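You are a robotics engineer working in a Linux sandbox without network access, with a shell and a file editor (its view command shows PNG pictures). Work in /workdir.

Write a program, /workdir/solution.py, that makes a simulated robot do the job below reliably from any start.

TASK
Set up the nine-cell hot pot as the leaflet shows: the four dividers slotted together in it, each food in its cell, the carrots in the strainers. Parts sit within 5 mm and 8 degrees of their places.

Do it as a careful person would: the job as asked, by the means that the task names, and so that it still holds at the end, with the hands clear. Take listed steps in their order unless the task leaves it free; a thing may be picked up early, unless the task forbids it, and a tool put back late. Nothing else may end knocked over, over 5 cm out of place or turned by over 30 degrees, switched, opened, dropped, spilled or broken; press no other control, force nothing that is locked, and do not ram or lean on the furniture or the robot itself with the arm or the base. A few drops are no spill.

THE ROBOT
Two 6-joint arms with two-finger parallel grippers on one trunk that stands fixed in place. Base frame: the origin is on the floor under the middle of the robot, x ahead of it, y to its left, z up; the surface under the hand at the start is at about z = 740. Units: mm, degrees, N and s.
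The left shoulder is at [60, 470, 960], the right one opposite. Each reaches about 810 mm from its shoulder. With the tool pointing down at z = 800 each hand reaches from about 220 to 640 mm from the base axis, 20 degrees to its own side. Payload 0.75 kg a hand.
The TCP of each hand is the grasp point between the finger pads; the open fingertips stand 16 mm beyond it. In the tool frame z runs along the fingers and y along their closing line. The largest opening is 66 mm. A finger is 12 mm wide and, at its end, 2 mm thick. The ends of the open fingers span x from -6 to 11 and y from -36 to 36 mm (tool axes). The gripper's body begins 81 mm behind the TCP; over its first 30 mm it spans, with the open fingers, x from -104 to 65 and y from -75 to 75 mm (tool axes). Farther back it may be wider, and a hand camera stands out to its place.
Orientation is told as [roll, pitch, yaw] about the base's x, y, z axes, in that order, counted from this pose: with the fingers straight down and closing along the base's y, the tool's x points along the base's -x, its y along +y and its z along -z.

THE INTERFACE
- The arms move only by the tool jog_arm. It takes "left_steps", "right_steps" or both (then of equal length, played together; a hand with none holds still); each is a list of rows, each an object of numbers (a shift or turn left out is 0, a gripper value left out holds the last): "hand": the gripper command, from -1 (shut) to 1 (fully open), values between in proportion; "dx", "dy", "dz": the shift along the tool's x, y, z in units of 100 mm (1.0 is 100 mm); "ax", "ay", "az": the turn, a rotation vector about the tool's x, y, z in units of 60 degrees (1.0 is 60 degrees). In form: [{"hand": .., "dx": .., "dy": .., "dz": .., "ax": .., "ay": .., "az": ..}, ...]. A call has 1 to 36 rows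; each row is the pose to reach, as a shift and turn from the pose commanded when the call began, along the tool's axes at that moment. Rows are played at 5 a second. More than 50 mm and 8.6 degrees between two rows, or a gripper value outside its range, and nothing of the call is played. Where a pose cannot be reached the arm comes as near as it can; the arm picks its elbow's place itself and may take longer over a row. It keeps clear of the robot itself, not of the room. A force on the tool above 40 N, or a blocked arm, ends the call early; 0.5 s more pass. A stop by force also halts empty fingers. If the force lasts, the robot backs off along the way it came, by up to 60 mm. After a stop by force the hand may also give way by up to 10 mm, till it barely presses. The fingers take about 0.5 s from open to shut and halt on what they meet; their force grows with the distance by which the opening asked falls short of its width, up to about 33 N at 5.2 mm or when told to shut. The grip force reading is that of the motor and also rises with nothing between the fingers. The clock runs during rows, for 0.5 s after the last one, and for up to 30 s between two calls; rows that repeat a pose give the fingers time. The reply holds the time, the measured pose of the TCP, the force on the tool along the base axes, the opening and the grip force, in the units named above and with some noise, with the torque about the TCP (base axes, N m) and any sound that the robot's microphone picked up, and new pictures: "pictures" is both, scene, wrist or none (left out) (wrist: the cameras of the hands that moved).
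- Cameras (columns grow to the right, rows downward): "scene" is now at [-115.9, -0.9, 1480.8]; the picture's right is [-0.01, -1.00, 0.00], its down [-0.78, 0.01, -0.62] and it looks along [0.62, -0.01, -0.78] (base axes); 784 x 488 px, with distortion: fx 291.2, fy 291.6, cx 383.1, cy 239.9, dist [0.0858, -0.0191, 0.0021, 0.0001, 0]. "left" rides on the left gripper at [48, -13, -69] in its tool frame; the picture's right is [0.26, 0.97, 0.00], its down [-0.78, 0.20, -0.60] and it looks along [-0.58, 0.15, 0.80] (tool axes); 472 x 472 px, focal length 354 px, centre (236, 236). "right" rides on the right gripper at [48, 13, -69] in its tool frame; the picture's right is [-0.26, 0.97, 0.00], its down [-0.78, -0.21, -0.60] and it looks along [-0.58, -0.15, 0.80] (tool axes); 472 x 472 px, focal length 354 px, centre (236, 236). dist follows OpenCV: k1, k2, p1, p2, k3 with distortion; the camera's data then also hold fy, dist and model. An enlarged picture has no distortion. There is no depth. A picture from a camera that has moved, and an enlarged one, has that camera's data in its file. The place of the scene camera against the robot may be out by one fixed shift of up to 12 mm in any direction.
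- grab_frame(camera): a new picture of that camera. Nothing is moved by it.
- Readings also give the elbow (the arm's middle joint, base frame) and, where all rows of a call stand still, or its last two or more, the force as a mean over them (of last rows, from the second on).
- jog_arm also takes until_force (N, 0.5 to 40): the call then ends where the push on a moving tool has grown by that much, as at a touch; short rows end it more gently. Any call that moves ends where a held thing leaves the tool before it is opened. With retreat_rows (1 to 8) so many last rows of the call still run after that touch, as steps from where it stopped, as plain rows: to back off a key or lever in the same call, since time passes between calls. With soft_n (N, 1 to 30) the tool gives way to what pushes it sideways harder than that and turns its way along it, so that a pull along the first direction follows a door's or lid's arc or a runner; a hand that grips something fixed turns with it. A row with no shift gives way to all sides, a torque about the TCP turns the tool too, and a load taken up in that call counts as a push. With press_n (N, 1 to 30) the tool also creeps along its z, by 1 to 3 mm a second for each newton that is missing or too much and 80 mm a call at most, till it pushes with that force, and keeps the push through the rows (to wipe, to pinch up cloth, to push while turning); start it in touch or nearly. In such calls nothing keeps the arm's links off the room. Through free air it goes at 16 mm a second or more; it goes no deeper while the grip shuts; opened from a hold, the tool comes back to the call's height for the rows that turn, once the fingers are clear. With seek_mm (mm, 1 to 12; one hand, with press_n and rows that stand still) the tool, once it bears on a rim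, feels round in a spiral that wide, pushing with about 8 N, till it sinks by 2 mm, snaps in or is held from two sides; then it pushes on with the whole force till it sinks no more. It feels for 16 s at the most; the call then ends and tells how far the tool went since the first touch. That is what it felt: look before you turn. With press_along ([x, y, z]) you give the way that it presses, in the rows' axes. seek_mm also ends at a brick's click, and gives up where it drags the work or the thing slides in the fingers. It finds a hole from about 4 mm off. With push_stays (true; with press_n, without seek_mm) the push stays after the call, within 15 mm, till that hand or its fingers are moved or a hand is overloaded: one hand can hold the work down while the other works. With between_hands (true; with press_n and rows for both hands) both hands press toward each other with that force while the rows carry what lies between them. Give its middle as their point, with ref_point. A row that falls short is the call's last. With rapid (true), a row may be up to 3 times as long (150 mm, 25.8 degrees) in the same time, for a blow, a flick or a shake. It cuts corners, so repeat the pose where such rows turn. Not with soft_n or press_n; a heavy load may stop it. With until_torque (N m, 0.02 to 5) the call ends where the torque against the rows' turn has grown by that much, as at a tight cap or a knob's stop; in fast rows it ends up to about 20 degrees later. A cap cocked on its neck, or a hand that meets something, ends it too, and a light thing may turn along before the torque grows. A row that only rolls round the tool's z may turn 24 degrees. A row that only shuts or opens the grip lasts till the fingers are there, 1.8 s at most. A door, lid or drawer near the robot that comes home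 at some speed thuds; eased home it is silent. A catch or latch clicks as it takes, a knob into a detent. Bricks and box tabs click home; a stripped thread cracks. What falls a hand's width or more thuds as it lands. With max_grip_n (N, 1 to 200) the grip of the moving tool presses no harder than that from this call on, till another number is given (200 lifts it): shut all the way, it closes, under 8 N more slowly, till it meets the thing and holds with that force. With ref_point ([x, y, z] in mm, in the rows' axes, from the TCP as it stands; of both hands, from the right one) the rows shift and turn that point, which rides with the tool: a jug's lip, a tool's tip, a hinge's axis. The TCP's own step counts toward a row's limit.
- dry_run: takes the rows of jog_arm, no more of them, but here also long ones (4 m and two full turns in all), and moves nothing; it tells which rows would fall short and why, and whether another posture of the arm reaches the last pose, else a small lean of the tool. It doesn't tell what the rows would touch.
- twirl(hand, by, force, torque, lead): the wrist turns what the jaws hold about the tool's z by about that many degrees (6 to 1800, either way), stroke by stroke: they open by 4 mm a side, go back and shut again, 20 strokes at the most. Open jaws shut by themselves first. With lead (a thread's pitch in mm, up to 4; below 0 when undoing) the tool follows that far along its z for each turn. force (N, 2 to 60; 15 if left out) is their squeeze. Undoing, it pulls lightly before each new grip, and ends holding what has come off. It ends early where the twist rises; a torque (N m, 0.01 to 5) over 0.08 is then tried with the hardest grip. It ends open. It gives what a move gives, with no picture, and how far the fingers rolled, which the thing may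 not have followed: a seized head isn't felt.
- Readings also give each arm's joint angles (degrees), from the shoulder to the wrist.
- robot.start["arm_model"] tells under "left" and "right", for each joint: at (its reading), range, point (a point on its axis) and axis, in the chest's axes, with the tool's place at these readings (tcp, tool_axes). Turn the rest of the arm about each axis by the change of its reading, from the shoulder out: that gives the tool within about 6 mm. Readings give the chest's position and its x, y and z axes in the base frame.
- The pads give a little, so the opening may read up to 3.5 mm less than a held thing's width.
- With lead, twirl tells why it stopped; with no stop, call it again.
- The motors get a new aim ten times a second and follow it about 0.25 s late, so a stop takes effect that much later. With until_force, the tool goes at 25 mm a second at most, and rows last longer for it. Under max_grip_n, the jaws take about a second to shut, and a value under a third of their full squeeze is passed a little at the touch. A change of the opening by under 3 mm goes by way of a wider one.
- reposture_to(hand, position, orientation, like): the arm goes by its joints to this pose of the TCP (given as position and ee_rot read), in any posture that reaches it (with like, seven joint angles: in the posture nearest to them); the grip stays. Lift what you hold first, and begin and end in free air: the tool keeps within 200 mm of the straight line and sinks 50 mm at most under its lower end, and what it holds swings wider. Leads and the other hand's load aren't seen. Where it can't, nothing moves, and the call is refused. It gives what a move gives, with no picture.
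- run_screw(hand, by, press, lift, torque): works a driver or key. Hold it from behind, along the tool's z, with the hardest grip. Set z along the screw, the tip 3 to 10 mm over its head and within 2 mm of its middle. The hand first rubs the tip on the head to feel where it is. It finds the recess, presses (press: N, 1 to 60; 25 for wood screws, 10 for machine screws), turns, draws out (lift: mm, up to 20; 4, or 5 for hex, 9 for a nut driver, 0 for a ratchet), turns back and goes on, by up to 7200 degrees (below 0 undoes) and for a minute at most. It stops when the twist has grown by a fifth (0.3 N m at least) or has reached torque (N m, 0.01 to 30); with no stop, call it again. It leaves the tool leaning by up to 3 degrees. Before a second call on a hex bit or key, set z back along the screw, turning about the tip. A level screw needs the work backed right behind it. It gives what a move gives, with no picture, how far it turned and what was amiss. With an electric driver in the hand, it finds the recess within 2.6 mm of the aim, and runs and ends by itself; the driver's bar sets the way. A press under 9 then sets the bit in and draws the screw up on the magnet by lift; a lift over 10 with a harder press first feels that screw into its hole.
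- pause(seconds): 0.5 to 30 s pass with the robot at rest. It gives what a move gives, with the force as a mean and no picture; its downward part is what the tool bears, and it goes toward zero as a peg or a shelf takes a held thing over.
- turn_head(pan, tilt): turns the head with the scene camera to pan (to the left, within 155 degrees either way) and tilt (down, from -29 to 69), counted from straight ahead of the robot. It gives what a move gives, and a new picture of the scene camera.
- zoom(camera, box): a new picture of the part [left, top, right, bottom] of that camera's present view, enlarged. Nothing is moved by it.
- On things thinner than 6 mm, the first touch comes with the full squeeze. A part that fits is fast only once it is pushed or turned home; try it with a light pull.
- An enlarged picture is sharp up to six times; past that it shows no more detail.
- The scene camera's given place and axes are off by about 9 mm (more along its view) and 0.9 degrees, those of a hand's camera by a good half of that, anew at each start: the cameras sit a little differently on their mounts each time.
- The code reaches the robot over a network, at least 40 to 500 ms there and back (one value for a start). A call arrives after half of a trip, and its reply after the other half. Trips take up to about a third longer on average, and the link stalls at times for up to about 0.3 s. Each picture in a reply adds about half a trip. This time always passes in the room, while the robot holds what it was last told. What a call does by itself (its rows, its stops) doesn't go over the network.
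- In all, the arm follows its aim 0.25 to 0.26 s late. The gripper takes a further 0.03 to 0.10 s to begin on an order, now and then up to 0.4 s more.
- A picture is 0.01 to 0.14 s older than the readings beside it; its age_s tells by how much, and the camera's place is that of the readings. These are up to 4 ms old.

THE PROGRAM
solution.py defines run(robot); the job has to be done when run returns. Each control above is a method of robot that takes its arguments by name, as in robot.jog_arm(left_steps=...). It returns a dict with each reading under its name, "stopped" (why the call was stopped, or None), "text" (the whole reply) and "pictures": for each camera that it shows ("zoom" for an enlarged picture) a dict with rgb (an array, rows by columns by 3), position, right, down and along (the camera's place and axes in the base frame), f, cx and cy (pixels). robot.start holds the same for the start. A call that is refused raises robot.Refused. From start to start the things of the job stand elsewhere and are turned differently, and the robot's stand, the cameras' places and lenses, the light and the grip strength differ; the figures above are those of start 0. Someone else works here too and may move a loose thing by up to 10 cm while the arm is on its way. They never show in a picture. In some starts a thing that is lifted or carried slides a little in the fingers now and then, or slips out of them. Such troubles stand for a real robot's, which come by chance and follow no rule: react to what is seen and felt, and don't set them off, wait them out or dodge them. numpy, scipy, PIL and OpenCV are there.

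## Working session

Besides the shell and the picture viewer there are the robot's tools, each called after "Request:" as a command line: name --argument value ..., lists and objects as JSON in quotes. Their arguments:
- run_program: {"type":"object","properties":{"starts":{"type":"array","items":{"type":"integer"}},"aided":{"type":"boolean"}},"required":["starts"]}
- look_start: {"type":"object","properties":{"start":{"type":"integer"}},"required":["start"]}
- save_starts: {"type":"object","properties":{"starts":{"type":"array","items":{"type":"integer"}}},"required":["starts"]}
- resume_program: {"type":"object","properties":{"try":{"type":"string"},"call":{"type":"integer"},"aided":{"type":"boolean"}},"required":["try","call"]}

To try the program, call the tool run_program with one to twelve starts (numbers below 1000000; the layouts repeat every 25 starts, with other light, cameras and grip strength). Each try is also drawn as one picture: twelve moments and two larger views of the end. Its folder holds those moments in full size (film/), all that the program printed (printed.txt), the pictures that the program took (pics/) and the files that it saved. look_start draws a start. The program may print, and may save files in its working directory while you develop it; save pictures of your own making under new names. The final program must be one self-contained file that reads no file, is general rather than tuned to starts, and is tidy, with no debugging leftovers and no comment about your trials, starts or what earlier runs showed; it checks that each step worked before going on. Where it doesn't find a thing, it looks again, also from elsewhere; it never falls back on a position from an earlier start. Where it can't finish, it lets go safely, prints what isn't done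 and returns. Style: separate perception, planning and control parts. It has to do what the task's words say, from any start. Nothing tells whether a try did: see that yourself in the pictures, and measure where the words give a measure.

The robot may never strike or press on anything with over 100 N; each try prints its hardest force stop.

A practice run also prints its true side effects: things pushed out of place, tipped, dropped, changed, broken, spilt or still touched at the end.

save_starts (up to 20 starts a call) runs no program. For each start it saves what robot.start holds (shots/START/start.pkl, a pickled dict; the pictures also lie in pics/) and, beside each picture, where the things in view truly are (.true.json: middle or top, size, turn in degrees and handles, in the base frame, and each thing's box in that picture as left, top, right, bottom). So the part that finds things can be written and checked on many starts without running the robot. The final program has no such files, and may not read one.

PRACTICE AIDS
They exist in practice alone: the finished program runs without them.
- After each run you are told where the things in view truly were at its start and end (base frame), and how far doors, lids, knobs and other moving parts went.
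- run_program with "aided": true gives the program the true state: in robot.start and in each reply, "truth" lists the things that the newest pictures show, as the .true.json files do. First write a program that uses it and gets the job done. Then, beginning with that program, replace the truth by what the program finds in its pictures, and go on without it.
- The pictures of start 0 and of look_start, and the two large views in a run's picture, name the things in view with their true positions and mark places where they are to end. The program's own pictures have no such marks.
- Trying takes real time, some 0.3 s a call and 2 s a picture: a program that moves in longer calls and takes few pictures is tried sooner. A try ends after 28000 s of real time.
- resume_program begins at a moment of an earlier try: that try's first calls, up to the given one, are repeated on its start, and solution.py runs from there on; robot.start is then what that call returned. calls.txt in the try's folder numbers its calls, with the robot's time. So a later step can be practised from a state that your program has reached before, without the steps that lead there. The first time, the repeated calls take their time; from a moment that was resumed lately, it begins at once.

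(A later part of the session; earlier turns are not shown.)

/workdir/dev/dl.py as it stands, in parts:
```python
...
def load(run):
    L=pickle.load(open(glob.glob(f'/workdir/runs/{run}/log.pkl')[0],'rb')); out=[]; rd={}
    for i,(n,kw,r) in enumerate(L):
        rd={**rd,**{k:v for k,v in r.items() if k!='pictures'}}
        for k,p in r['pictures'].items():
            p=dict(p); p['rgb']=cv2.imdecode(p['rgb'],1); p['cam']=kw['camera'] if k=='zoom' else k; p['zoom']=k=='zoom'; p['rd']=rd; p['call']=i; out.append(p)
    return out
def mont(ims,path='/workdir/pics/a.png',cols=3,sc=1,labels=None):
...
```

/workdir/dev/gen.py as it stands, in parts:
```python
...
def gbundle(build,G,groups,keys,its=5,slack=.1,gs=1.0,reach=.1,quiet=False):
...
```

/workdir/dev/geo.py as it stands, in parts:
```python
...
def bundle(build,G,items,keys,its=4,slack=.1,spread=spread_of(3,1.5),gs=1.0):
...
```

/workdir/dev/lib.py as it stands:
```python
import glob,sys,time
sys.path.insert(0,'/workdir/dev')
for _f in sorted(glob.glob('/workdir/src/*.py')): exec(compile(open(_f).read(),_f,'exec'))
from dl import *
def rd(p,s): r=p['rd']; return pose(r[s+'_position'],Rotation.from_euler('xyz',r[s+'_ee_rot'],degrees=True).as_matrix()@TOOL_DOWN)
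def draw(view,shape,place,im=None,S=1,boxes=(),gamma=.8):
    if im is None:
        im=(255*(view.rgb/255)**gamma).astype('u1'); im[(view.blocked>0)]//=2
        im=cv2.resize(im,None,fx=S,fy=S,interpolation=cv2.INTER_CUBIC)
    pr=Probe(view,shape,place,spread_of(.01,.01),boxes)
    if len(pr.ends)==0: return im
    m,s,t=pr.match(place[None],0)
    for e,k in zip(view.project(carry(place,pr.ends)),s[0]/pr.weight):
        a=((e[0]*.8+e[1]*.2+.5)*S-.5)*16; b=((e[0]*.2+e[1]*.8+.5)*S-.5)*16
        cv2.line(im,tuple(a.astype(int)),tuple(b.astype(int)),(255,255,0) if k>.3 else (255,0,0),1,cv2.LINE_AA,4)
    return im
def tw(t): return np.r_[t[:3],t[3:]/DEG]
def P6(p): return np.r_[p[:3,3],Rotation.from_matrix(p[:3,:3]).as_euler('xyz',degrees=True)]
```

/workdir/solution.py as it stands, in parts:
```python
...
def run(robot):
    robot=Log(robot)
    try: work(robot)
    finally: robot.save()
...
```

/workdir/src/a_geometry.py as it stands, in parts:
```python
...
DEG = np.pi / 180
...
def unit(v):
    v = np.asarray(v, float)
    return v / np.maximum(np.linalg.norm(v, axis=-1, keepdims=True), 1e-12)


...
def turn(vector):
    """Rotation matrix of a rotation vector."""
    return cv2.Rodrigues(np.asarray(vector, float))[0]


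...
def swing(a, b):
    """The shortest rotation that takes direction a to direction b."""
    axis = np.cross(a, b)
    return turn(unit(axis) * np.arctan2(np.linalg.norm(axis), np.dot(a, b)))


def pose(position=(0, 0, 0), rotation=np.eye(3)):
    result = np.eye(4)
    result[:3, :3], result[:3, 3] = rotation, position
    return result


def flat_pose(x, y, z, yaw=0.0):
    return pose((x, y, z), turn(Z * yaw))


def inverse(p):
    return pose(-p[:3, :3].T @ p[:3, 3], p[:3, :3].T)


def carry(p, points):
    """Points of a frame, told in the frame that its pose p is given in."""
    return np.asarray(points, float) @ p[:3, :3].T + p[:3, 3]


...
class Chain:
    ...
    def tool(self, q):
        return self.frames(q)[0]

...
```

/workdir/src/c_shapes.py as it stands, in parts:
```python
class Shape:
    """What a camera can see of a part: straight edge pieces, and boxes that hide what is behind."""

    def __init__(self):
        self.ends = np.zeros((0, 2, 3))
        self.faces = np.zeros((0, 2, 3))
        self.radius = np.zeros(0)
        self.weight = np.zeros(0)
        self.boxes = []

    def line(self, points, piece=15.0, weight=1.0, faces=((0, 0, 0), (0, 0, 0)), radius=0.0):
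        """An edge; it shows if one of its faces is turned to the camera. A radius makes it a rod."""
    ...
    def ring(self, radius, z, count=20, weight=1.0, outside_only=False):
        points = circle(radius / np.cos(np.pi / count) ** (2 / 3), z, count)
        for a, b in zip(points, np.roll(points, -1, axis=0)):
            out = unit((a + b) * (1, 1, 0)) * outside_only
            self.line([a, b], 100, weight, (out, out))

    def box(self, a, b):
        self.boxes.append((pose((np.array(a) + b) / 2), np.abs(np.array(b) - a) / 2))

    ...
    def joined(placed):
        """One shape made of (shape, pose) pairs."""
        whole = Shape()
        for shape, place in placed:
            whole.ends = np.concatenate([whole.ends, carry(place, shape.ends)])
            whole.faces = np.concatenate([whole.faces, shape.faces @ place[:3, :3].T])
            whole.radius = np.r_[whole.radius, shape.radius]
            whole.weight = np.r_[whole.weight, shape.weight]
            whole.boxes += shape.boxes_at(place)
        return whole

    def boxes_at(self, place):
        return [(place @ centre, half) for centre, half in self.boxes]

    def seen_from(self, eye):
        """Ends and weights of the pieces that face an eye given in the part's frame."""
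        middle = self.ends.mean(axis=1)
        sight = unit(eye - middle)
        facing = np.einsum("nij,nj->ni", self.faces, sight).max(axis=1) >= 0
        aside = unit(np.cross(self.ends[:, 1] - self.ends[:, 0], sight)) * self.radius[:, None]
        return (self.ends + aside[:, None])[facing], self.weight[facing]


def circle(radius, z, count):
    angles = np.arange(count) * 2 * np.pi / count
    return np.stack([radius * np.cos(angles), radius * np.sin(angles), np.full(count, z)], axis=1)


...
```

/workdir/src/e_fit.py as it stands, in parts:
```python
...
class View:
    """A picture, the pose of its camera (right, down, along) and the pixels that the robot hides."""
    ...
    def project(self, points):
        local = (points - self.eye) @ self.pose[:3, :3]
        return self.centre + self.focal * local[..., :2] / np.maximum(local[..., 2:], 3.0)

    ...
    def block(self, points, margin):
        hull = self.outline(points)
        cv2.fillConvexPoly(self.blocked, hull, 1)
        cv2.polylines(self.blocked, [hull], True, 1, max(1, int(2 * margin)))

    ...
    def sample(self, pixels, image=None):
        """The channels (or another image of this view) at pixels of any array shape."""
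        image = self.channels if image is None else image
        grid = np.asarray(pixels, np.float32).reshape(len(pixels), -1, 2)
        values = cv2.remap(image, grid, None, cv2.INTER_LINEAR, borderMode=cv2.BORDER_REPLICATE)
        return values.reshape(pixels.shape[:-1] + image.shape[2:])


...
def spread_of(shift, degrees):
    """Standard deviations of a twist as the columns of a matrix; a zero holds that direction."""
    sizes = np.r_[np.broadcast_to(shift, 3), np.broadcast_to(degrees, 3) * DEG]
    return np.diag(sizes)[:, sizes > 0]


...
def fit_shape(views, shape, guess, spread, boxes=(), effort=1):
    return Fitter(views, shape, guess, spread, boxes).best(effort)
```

View /workdir/pics/a.png

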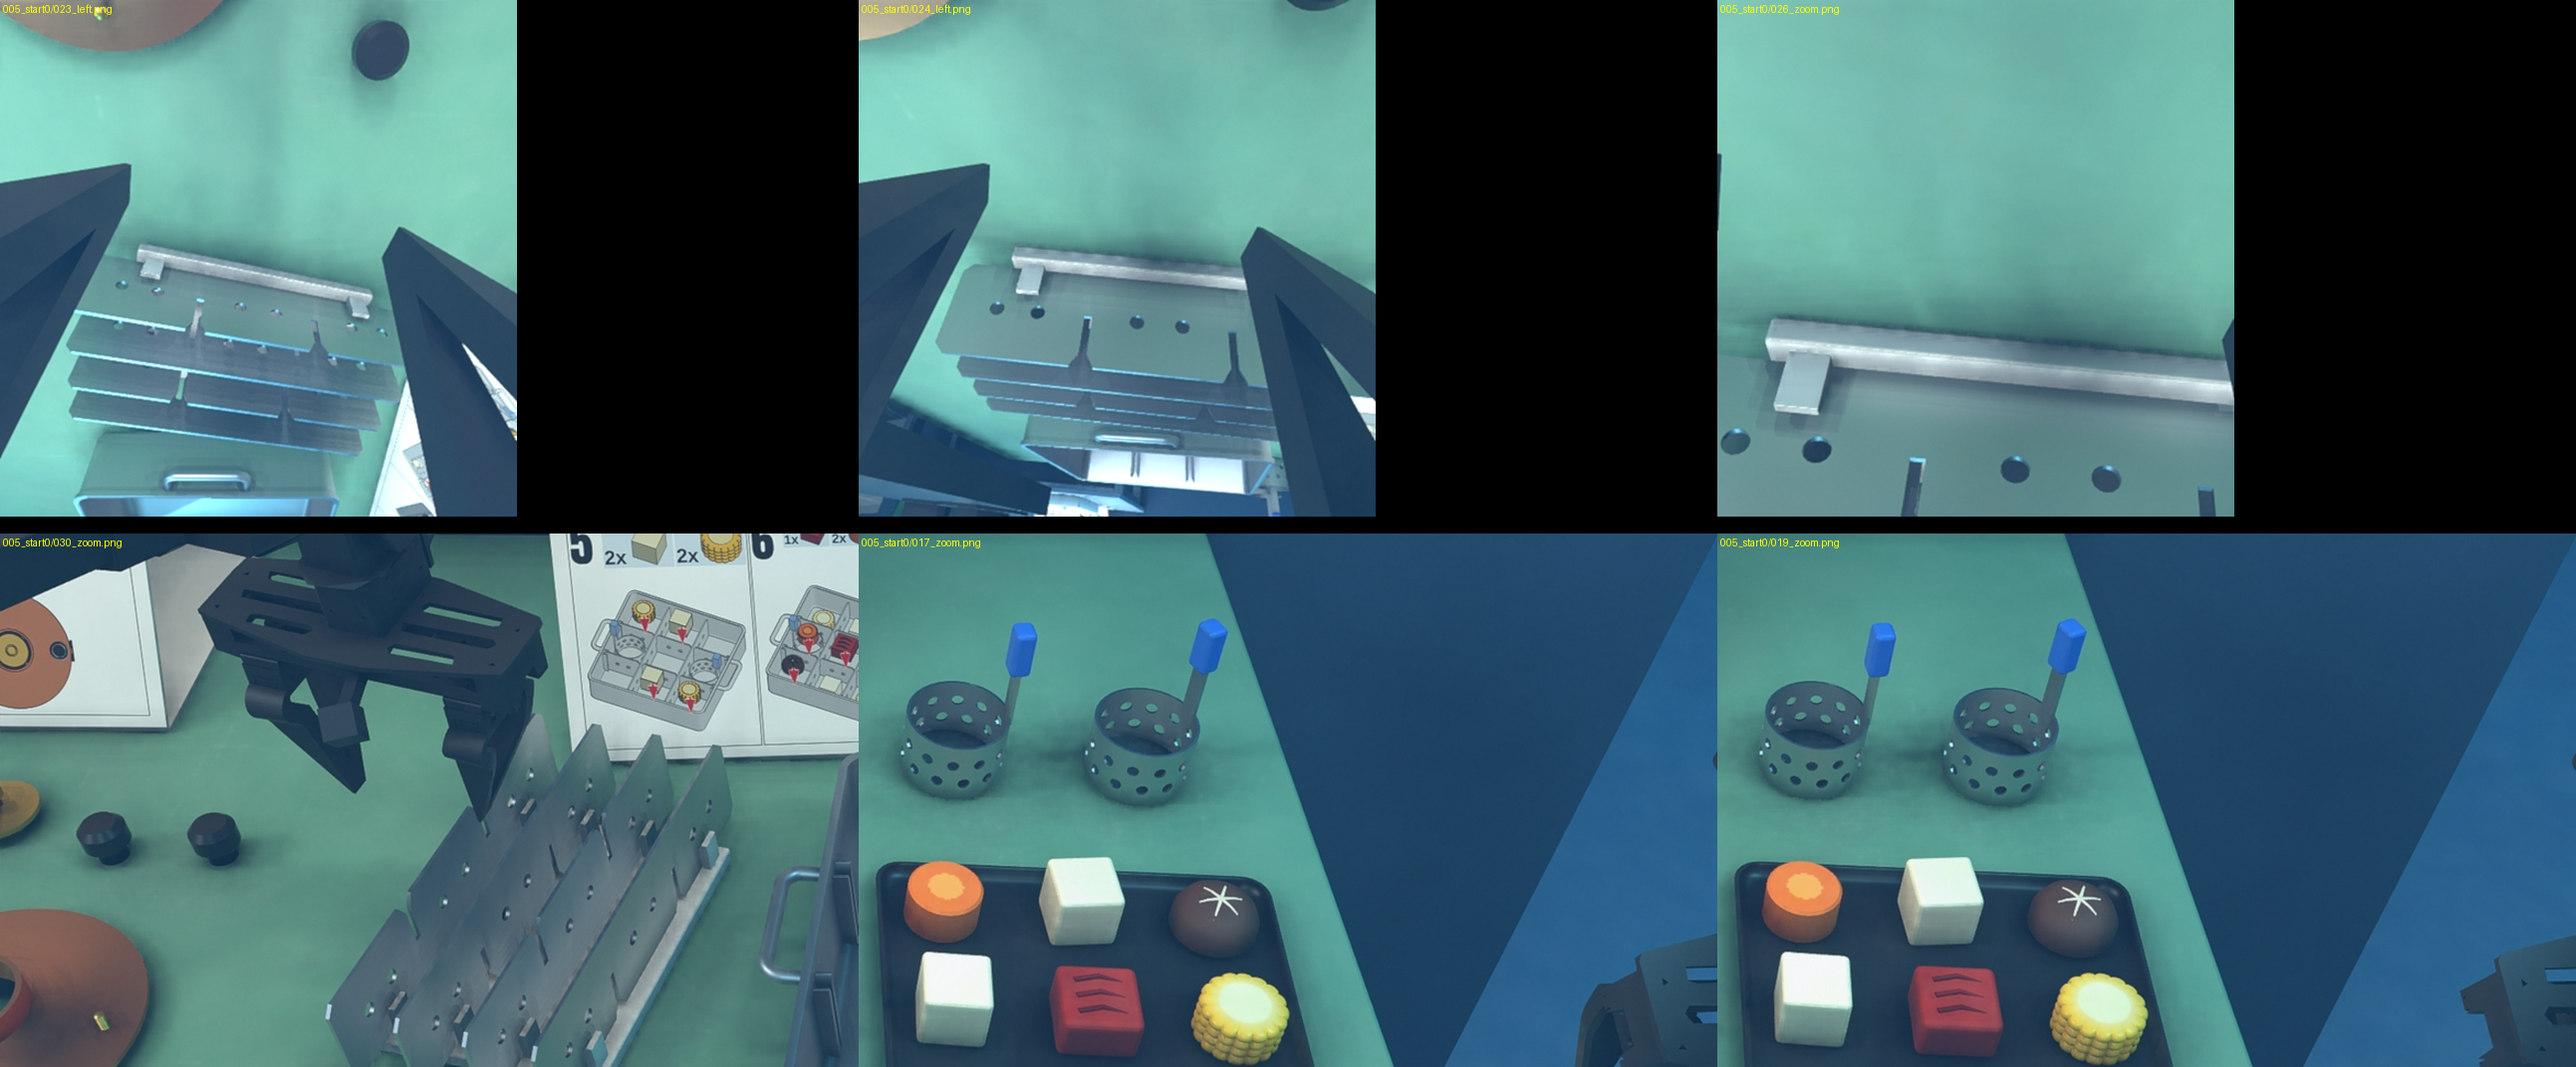

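```bash
cd /workdir/dev && cat > hv.py <<'E'
from gen import *
FG,MOUNTS=pickle.load(open('/workdir/dev/mounts.pkl','rb'))
def fingers(o):
    return [np.array([(x,sy*(o/2+y),16-h) for h in(0,20,40,55) for x in(-1.3-.35*h,8.5+.21*h) for y in(.1*h,2+.44*h)]) for sy in(-1,1)]
def hview(p,run):
    v=View(p)
    if p['cam']!='scene':
        M,Mt=MOUNTS[run,p['cam']]; v.tool=v.told@inverse(M); v.pose=v.tool@Mt
        for f in fingers(p['rd'][p['cam']+'_gripper_width']): v.block(carry(v.tool,f),4)
    return v
def hspread(v,g,a,b):
    # spread of twist in object frame g caused by tool error
    T=inverse(g)@(v.tool if hasattr(v,'tool') else v.pose); R=T[:3,:3]; p=T[:3,3]; K=np.cross(np.eye(3),p)
    return np.block([[R,K@R],[np.zeros((3,3)),R]])@spread_of(a,b)
E
cat > div.py <<'E'
from hv import *
import json
from PIL import Image
G=dict(L=112.5,H=27,t=1,cs=4,cn=4,sw=1.7,sm=6,sd=7,sz=0,hr=3.5,hz=0,h1=11,h2=64,h3=86,pitch=35,rx=85,ry=68,rz=-27,px0=68,px1=80,pz=-9,py=5)
def divider(G):
    g=type('g',(),G); s=Shape()
    top=[(g.L,g.H-g.cs),(g.L-g.cs,g.H)]
    for x in(37.5,-37.5): top+=[(x+g.sm,g.H),(x+g.sw,g.H-g.sd),(x+g.sw,g.sz),(x-g.sw,g.sz),(x-g.sw,g.H-g.sd),(x-g.sm,g.H)]
    top+=[(-g.L+g.cs,g.H),(-g.L,g.H-g.cs),(-g.L,g.cn-g.H),(g.cn-g.L,-g.H),(g.L-g.cn,-g.H),(g.L,g.cn-g.H)]
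    loops=[np.array(top)]+[circle(g.hr*1.1,0,6)[::-1,:2]+(sx*x,g.hz) for x in(g.h1,g.h2,g.h3) for sx in(-1,1)]
    for k,lp in enumerate(loops):
        for a,b in zip(lp,np.roll(lp,-1,0)):
            out=unit((b[1]-a[1],0,a[0]-b[0]))
            for sy in(-1,1): s.line([(a[0],sy*g.t,a[1]),(b[0],sy*g.t,b[1])],14.3,.3 if k else 1,(sy*Y,out if k==0 else sy*Y))
    s.box((-110,-.4,-25),(110,.4,25))
    return s
def rack(G,v=None):
    g=type('g',(),G); d=divider(G); s=Shape()
    s.box((-g.rx+2,-g.ry+2,-37),(g.rx-2,g.ry-2,-29))
    return Shape.joined([(s,np.eye(4))]+[(d,pose((0,(1.5-k)*g.pitch,0),turn(X*np.pi*(k%2)))) for k in range(4)])
if __name__=='__main__':
  groups=[]
  for run in('011_start0','011_start5','011_start16'):
    P=load(run); tr=P[3]['rd']['truth']; g=flat_pose(*np.mean([t['centre'] for t in tr[1:5]],0),tr[1]['yaw']*DEG)
    ps=[P[i] for i in(6,23,24,25)]
    if run[-2:]=='t0':
        for n in('023','024'):
            j=json.load(open(f'../runs/005_start0/pics/{n}_left.json')); j['rgb']=np.array(Image.open(f'../runs/005_start0/pics/{n}_left.png').convert('RGB')); j['cam']='left'; j['rd']={'left_gripper_width':66}; ps.append(j)
    for p in ps:
        v=hview(p,run); sp=hspread(v,g,6,3) if p['cam']!='scene' else hspread(v,g,8,.7)
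        f=fit_shape([v],rack(G),g,sp,effort=4); print(run,'%.2f'%f.quality,f.state)
        groups.append(dict(views=[v],guess=g,spread=sp,state=f.state,pose=f.pose))
  pickle.dump([(g['state']) for g in groups],open('t.pkl','wb'))
  keys='t cs cn sw sm sd sz hr hz h1 h2 h3 pitch L H'.split()
  for r in(.05,.02): gbundle(rack,G,groups,keys,5,.3 if r>.04 else 0,reach=r)
  mont([draw(g['views'][0],rack(G),g['pose'],S=2)[:944,-1300:][:,:944] for g in groups[:6]],cols=3,sc=.7)
E
time python div.py
```

```text
011_start0 0.61 [-1.13  0.33  1.59  0.76 -0.07  1.19]
011_start0 0.67 [ 0.16  0.17 -0.32  1.13  0.6   0.05]
011_start0 0.69 [ 0.2   0.3  -0.03  1.02  0.62 -0.29]
011_start0 0.75 [ 0.12 -0.5   0.5   0.16 -1.16 -0.33]
011_start0 0.71 [ 0.14  0.17  0.06  0.18 -1.18 -0.22]
011_start0 0.71 [-0.1   0.34 -0.35 -0.36 -1.25 -0.11]
011_start5 0.57 [-0.58 -1.83  0.53 -1.   -0.08 -0.42]
011_start5 0.63 [ 0.26  0.03 -0.44  1.85  0.66 -1.19]
011_start5 0.64 [ 0.43  0.64 -0.08  1.6   0.66 -1.73]
011_start5 0.74 [ 0.05 -1.06  0.77  0.36 -1.85 -1.68]
011_start16 0.78 [-0.74 -0.07  0.67  0.08  0.68  0.4 ]
011_start16 0.68 [-0.26  0.34  0.1  -0.67 -0.37  1.12]
011_start16 0.68 [-0.09  0.11  0.07 -0.64 -0.32  1.34]
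011_start16 0.72 [ 0.24  0.45 -0.2  -0.07  0.58  1.34]
q 0.687 L=111.33,H=26.73,t=1.00,cs=4.77,cn=4.77,sw=1.87,sm=5.88,sd=6.93,sz=-0.55,hr=3.71,hz=-0.06,h1=11.89,h2=64.33,h3=86.26,pitch=34.74,rx=85.00,ry=68.00,rz=-27.00,px0=68.00,px1=80.00,pz=-9.00,py=5.00 | weak: [('cs', np.float64(0.4)), ('cn', np.float64(0.4)), ('sm', np.float64(0.6)), ('sd', np.float64(0.9)), ('sz', np.float64(0.4)), ('h1', np.float64(0.3)), ('h2', np.float64(0.4)), ('h3', np.float64(0.4)), ('L', np.float64(0.3))]
q 0.699 L=111.11,H=26.61,t=1.02,cs=4.73,cn=4.71,sw=2.01,sm=5.82,sd=6.89,sz=-0.59,hr=3.92,hz=-0.02,h1=11.86,h2=64.29,h3=86.00,pitch=34.65,rx=85.00,ry=68.00,rz=-27.00,px0=68.00,px1=80.00,pz=-9.00,py=5.00 | weak: [('sm', np.float64(0.5)), ('sd', np.float64(0.9))]
real	0m22.333s
user	0m22.370s
sys	0m0.267s
```

View /workdir/pics/a.png

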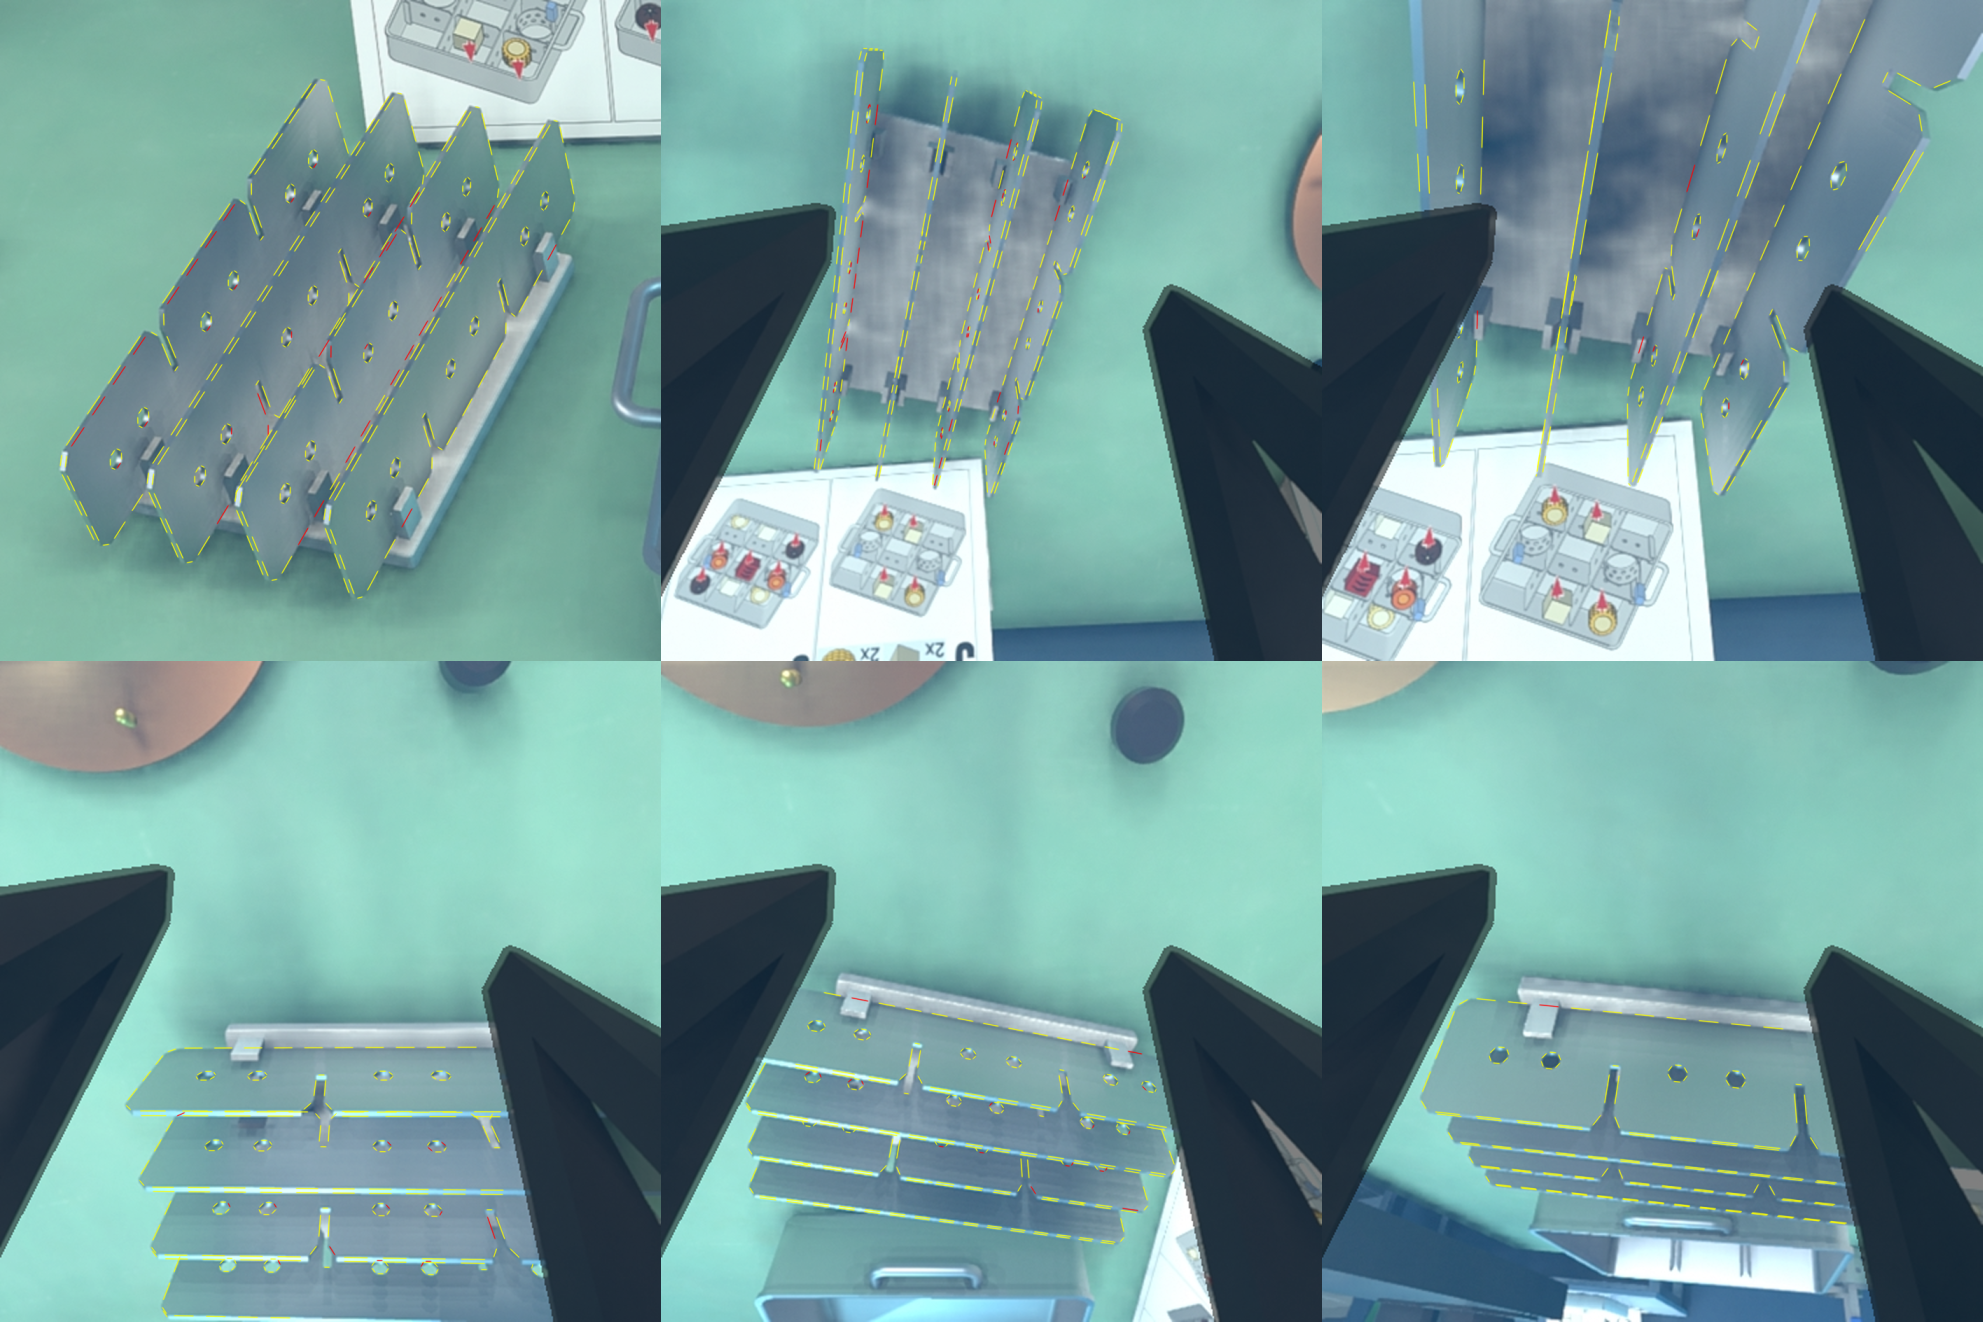

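```bash
cd /workdir/dev && sed -i 's/for x in(37.5,-37.5)/for x in(g.sx,-g.sx)/; s/^G=dict(L=112.5,H=27,t=1,cs=4,cn=4,sw=1.7,sm=6,sd=7,sz=0,hr=3.5,hz=0,h1=11,h2=64,h3=86/G=dict(L=112.5,sx=38,H=27,t=1,cs=4.8,cn=4.8,sw=2,sm=6,sd=7,sz=-.6,hr=4,hz=0,h1=12,h2=65,h3=87/; s/pitch L H/pitch sx H/' div.py && python div.py | tail -2
cat > t1.py <<'E'
from potfit import *; from geo import *
G,ps=pickle.load(open('potG2.pkl','rb'))
F=pickle.load(open('potfits.pkl','rb')); PP={r:load(r) for r in {f[0] for f in F}}
items=[[hview(PP[r][i]),p] for r,i,p,q in F if i in(12,17,19,20,21,26,28,30,32,33,36)]
for x,p in zip(items,ps): x[1]=p
keys=[k for k in G if k not in('hi','zo','hc','gf','hb')]
bundle(pot,G,items,keys,6,0)
E
python t1.py; grep -il "to end\|goal\|target" ../shots/0/pics/*.json ../start0/pics/*.json; cat ../shots/0/pics/000_scene.true.json | head -c 900
```

```text
q 0.686 L=112.50,sx=37.98,H=27.01,t=1.00,cs=4.99,cn=4.94,sw=1.90,sm=6.02,sd=7.01,sz=-0.60,hr=3.75,hz=-0.08,h1=12.03,h2=65.04,h3=87.11,pitch=35.04,rx=85.00,ry=68.00,rz=-27.00,px0=68.00,px1=80.00,pz=-9.00,py=5.00 | weak: [('cs', np.float64(0.4)), ('cn', np.float64(0.4)), ('sm', np.float64(0.6)), ('sd', np.float64(0.9)), ('sz', np.float64(0.4)), ('h1', np.float64(0.3)), ('h2', np.float64(0.4)), ('h3', np.float64(0.4))]
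q 0.699 L=112.50,sx=37.99,H=26.95,t=1.03,cs=4.85,cn=4.84,sw=2.04,sm=5.93,sd=6.96,sz=-0.61,hr=3.97,hz=-0.02,h1=12.00,h2=65.08,h3=87.06,pitch=35.06,rx=85.00,ry=68.00,rz=-27.00,px0=68.00,px1=80.00,pz=-9.00,py=5.00 | weak: [('sm', np.float64(0.5)), ('sd', np.float64(0.9))]
q 0.716 ho=117.49,hi=112.97,zo=64.00,zi=64.36,co=12.89,ci=9.84,hb=114.00,zb=-1.00,hz=55.31,hx=34.49,hy=137.38,hr=3.76,hc=10.00,gx=37.52,gg=1.88,go=5.84,gy=104.79,gt=55.29,gf=48.00,gw=4.24,gv=5.63,zf=5.06 | weak: ['zb']
{"time_s": 0.0, "things": [{"name": "square pot", "centre": [532.0, 32.0, 772.0], "size": [291.0, 234.0, 64.0], "yaw": -91.0, "tilt": 0, "foot_top_z": [740.0, 804.0], "box": [323, 186, 412, 252]}, {"name": "slotted divider", "centre": [577.0, 346.0, 777.0], "size": [225.0, 2.0, 54.0], "yaw": -13.0, "tilt": 0, "foot_top_z": [750.0, 804.0], "box": [256, 180, 291, 236]}, {"name": "slotted divider", "centre": [560.0, 278.0, 777.0], "size": [225.0, 2.0, 54.0], "yaw": -13.0, "tilt": 0, "foot_top_z": [750.0, 804.0], "box": [278, 183, 309, 240]}, {"name": "slotted divider", "centre": [569.0, 312.0, 777.0], "size": [225.0, 2.0, 54.0], "yaw": -13.0, "tilt": 180, "foot_top_z": [750.0, 804.0], "box": [267, 181, 301, 238]}, {"name": "slotted divider", "centre": [552.0, 244.0, 777.0], "size": [225.0, 2.0, 54.0], "yaw": -13.0, "tilt": 180, "foot_top_z": [750.0, 804.0], "box": [288, 187, 316, 242]}, {"n
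```

```bash
cd /workdir && python - <<'E'
s=open('src/c_shapes.py').read()
s=s.replace('''    """What a camera can see of a part: straight edge pieces, and boxes that hide what is behind."""
''','''    """What a camera sees of a part: edge pieces, outlines of convex bodies, and boxes that hide."""

    OUTLINE_PIECES = 28
''')
s=s.replace('''        self.boxes = []

    def line''','''        self.bodies = []
        self.boxes = []

    def line''')
s=s.replace('''            whole.boxes += shape.boxes_at(place)
''','''            whole.bodies += [carry(place, body) for body in shape.bodies]
            whole.boxes += shape.boxes_at(place)
''')
s=s.replace('''        return (self.ends + aside[:, None])[facing], self.weight[facing]
''','''        outlines = [self.outline(body, eye) for body in self.bodies]
        return (np.concatenate([(self.ends + aside[:, None])[facing]] + outlines),
                np.r_[self.weight[facing], np.ones(len(outlines) * self.OUTLINE_PIECES)])

    def outline(self, body, eye):
        """Short, evenly spread pieces of the outline of a convex cloud of points."""
        local = (body - eye) @ swing(Z, unit(body.mean(axis=0) - eye))
        flat = local[:, :2] / local[:, 2:]
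        order = cv2.convexHull(flat.astype(np.float32), returnPoints=False)[:, 0]
        order = np.r_[order, order[0]]
        marks = np.r_[0, np.cumsum(np.linalg.norm(np.diff(flat[order], axis=0), axis=1))]
        wanted = (np.arange(self.OUTLINE_PIECES)[:, None] + (0.15, 0.85)) * marks[-1] / self.OUTLINE_PIECES
        return np.stack([np.interp(wanted, marks, body[order, k]) for k in range(3)], axis=-1)
''')
s+='''

def turned_body(profile):
    """Points of a body of revolution from (radius, height) pairs."""
    return np.concatenate([circle(radius, z, 36) for radius, z in profile])


def rounded_block(low, high, edge):
    corners = np.array(list(itertools.product(*zip(np.add(low, edge), np.subtract(high, edge)))))
    ways = unit(np.array(list(itertools.product((0, 1, 2), repeat=3)))[1:])
    return (corners[:, None] + edge * np.sign(corners - corners.mean(axis=0))[:, None] * ways).reshape(-1, 3)
'''
open('src/c_shapes.py','w').write(s)
E
cd dev; cat > food.py <<'E'
from hv import *
G=dict(sr=28.5,sb=28,sh=40,sw=1.2,hx0=24.5,hx1=34.5,hy=7,hz0=72,hz1=100,he=2.5,stx=29.5,sty=4,
  tf=17,th=34,te=3,so=20,soh=26,soe=3,cr=21.5,ct=19,ch=25,cin=15,kr=19.5,kh=24,m0=20,m1=22.5,m2=20,m3=14,mh=24)
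def parts(G):
    g=type('g',(),G); o={}
    s=o['strainer']=Shape(); s.bodies=[turned_body([(g.sb,1),(g.sr,g.sh)]),rounded_block((g.hx0,-g.hy,g.hz0),(g.hx1,g.hy,g.hz1),g.he)]
    s.ring(g.sr-g.sw,g.sh,24)
    for sy in(-1,1): s.line([(g.stx,sy*g.sty,42),(g.stx,sy*g.sty,70)],7)
    s.box((26,-6,73),(33,6,99))
    s=o['tofu cube']=Shape(); s.bodies=[rounded_block((-g.tf,-g.tf,0),(g.tf,g.tf,g.th),g.te)]; s.box((-16,-16,1),(16,16,33)); s.boxes=[]
    s=o['soup base block']=Shape(); s.bodies=[rounded_block((-g.so,-g.so,0),(g.so,g.so,g.soh),g.soe)]
    s=o['corn round']=Shape(); s.bodies=[turned_body([(g.ct,0),(g.cr,4),(g.cr,21),(g.ct,g.ch)])]; s.ring(g.cin,g.ch,16)
    s=o['carrot round']=Shape(); s.bodies=[turned_body([(g.kr-1,0),(g.kr,1),(g.kr,g.kh-1),(g.kr-1,g.kh)])]
    s=o['shiitake mushroom']=Shape(); s.bodies=[turned_body([(g.m0,1),(g.m1,7),(g.m2,14),(g.m3,20),(5,g.mh)])]
    return o
def scene(G,v):
    o=parts(G); L=[]
    for t in v.truth:
        if t['name'] in o:
            p=flat_pose(*t['centre'][:2],t['foot_top_z'][0],t['yaw']*DEG)
            if t['name']=='strainer': p=p@pose((-2.5,0,0))
            L.append((o[t['name']],inverse(v.g)@p))
    return Shape.joined(L)
if __name__=='__main__':
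  groups=[]
  for run in('011_start0','011_start5','011_start16'):
    P=load(run); tr=P[3]['rd']['truth']; g=flat_pose(500,-250,744)
    for i in(7,38,39,40,41,42,43):
        p=P[i]; v=hview(p,run); sp=hspread(v,g,5,3) if p['cam']!='scene' else hspread(v,g,8,.7); v.g=g; v.truth=tr
        f=fit_shape([v],scene(G,v),g,sp,effort=4); print(run,'%.2f'%f.quality,f.state)
        groups.append(dict(views=[v],guess=g,spread=sp,state=f.state,pose=f.pose))
  pickle.dump(groups,open('foodg.pkl','wb'))
  mont([draw(g['views'][0],scene(G,g['views'][0]),g['pose'],S=2)[:944,-1200:][:,:944] for g in groups[:7] if g is not groups[1]],cols=3,sc=.7)
E
time python food.py
```

```text
011_start0 0.49 [-0.44 -0.02  1.66  0.76 -0.51  0.73]
011_start0 0.56 [ 0.33  0.79 -0.34 -0.74 -0.01  0.8 ]
011_start0 0.53 [ 0.33  0.59 -0.09 -0.73 -0.16  0.91]
011_start0 0.56 [-0.35  0.53 -0.36 -0.64 -0.47  1.02]
011_start0 0.48 [-0.29  0.05 -0.21  0.09 -0.65  0.94]
011_start0 0.50 [ 0.82  0.59 -0.25 -0.51 -0.45  0.65]
011_start0 0.53 [ 0.58  0.3  -0.24 -0.65 -0.27  0.45]
011_start5 0.47 [-0.96 -1.6   0.29 -0.93  0.21 -0.23]
011_start5 0.60 [ 0.05 -0.13 -0.01  0.29  0.01  0.31]
011_start5 0.57 [ 0.08 -0.12 -0.06  0.27 -0.01  0.4 ]
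011_start5 0.57 [ 0.41 -0.28 -0.15  0.    0.19  0.19]
011_start5 0.49 [ 0.14 -0.05 -0.33 -0.12  0.33  0.27]
011_start5 0.52 [ 0.1   0.14  0.02  0.32 -0.06  0.45]
011_start5 0.51 [-0.   -0.09 -0.33  0.2   0.03  0.45]
011_start16 0.51 [-0.05  0.14  0.74  0.36  0.24 -0.07]
011_start16 0.57 [ 0.31  0.37  0.07  0.01 -0.41  0.04]
011_start16 0.57 [ 0.24  0.12  0.07 -0.06 -0.41  0.05]
011_start16 0.58 [ 0.13  0.06  0.01  0.05 -0.28  0.02]
011_start16 0.56 [0.05 0.13 0.   0.35 0.02 0.03]
011_start16 0.58 [ 0.54  0.43 -0.25  0.22 -0.63  0.08]
011_start16 0.49 [ 0.27  0.17 -0.17  0.15 -0.46  0.11]
real	0m9.393s
user	0m9.621s
sys	0m0.257s
```

View /workdir/pics/a.png

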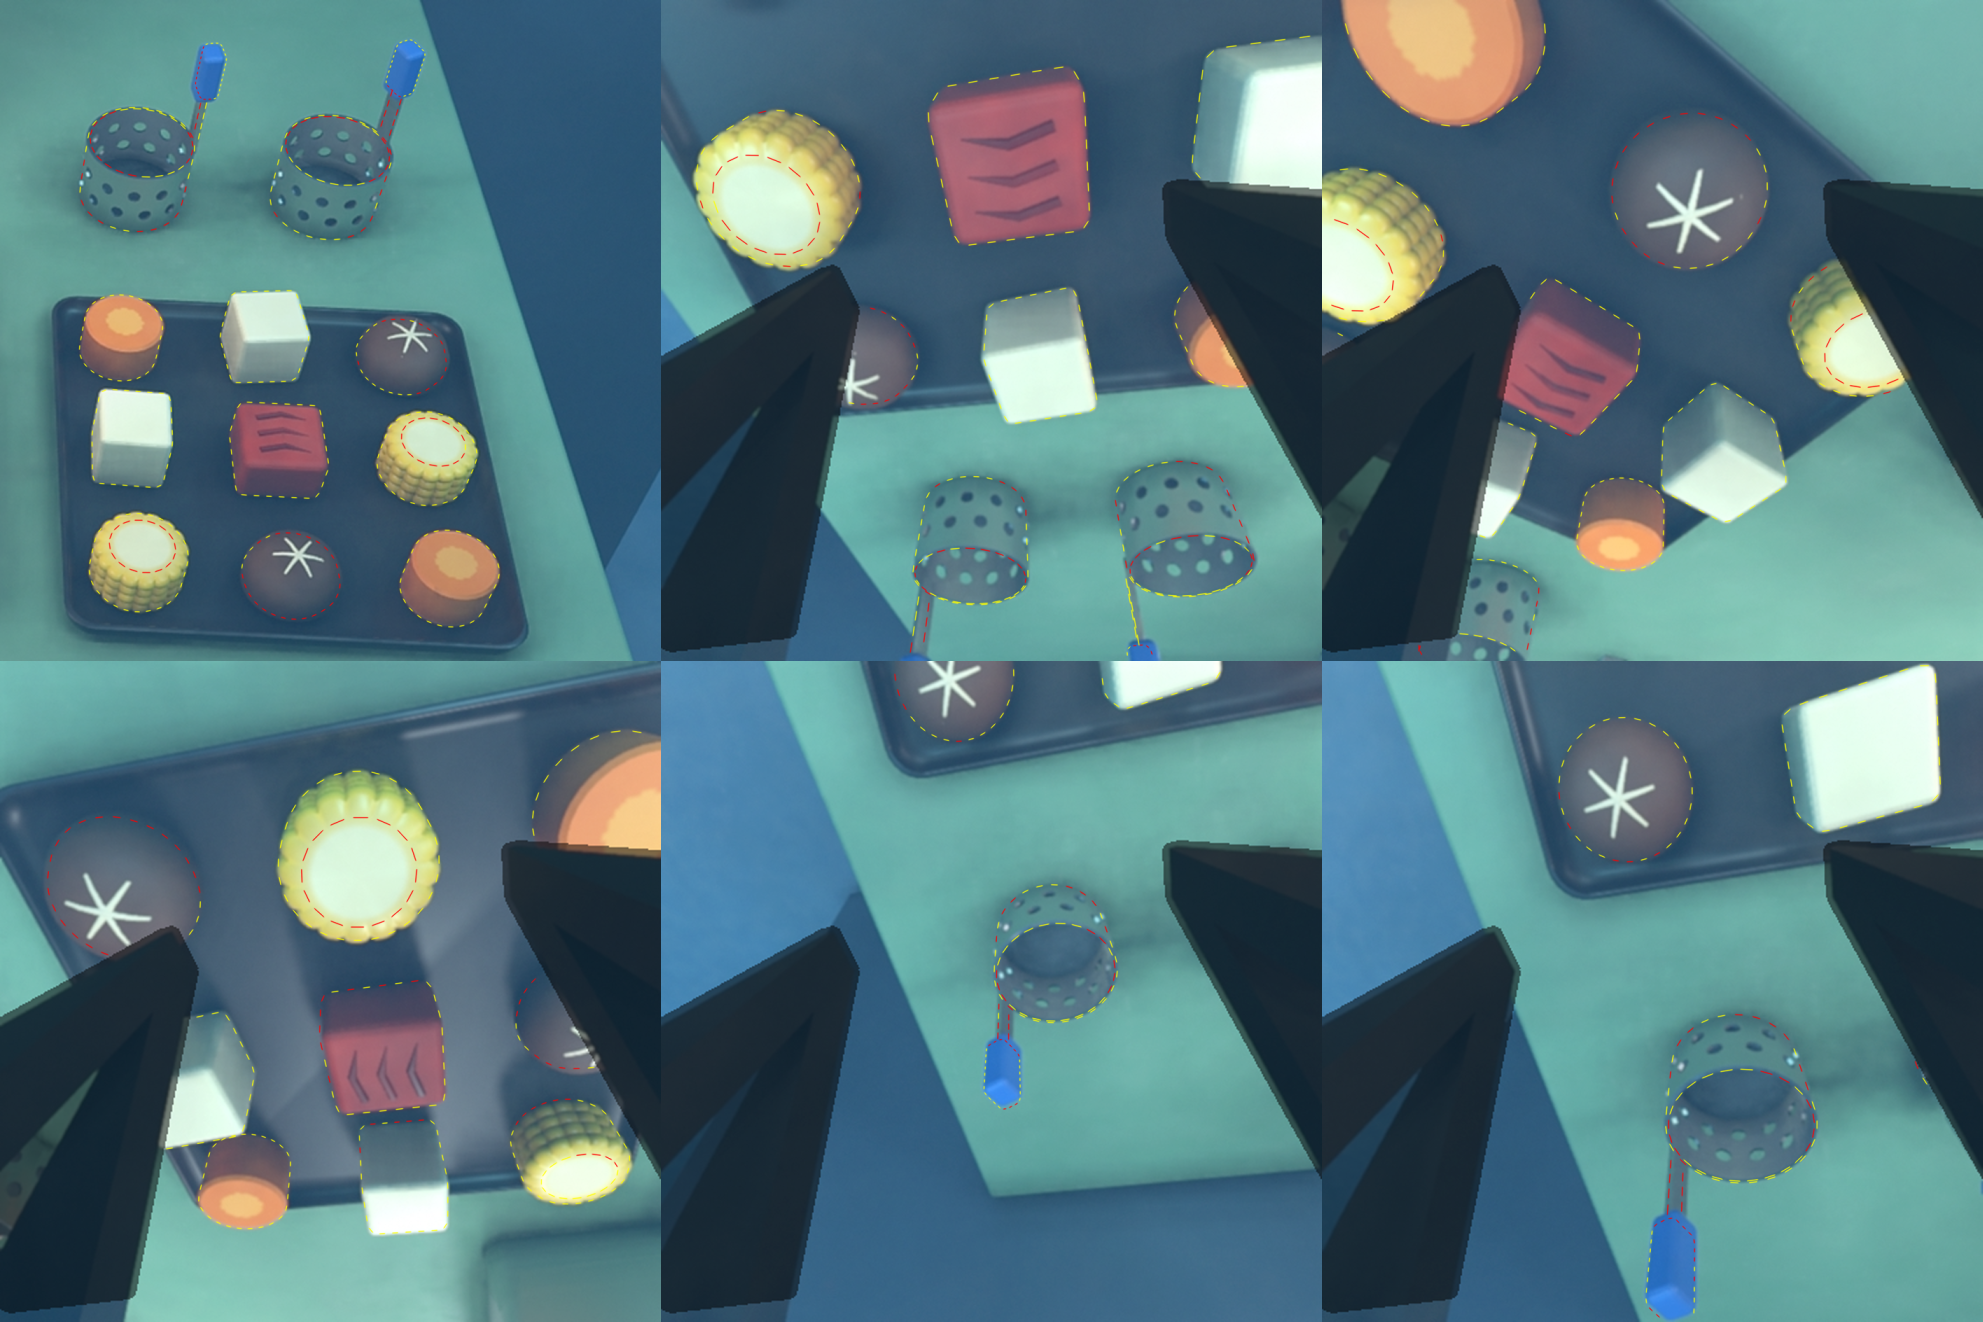

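```bash
cd /workdir/dev && cat > t1.py <<'E'
from food import *
groups=pickle.load(open('foodg.pkl','rb'))
ims=[]
for g in [groups[k] for k in(6,13,20,2)]:
    v=g['views'][0]; t=v.truth[6]; p=g['pose']@inverse(v.g)@flat_pose(*t['centre'][:2],740,t['yaw']*DEG)@pose((-2.5,0,0))
    a,z=np.meshgrid(np.arange(-180,0,.25)*DEG,np.arange(45,0,-.125)); pts=np.stack([28.3*np.cos(a),28.3*np.sin(a),z],-1)
    im=v.sample(v.project(carry(p,pts)),v.rgb).copy(); im[::40,::3]=255; im[::3,::60]=255; ims.append(im)
for g,k in [(groups[3],11),(groups[10],11)]:
    v=g['views'][0]; t=v.truth[k]; p=g['pose']@inverse(v.g)@flat_pose(*t['centre'][:2],744,t['yaw']*DEG)
    x,y=np.meshgrid(np.arange(-20,20,.125),np.arange(20,-20,-.125)); pts=np.stack([x,y,24-(x*x+y*y)/49],-1)
    im=v.sample(v.project(carry(p,pts)),v.rgb).copy(); im[::40,::3]=255; im[::3,::40]=255; ims.append(im)
mont(ims,cols=2)
E
python t1.py
```

```text
(no output)
```

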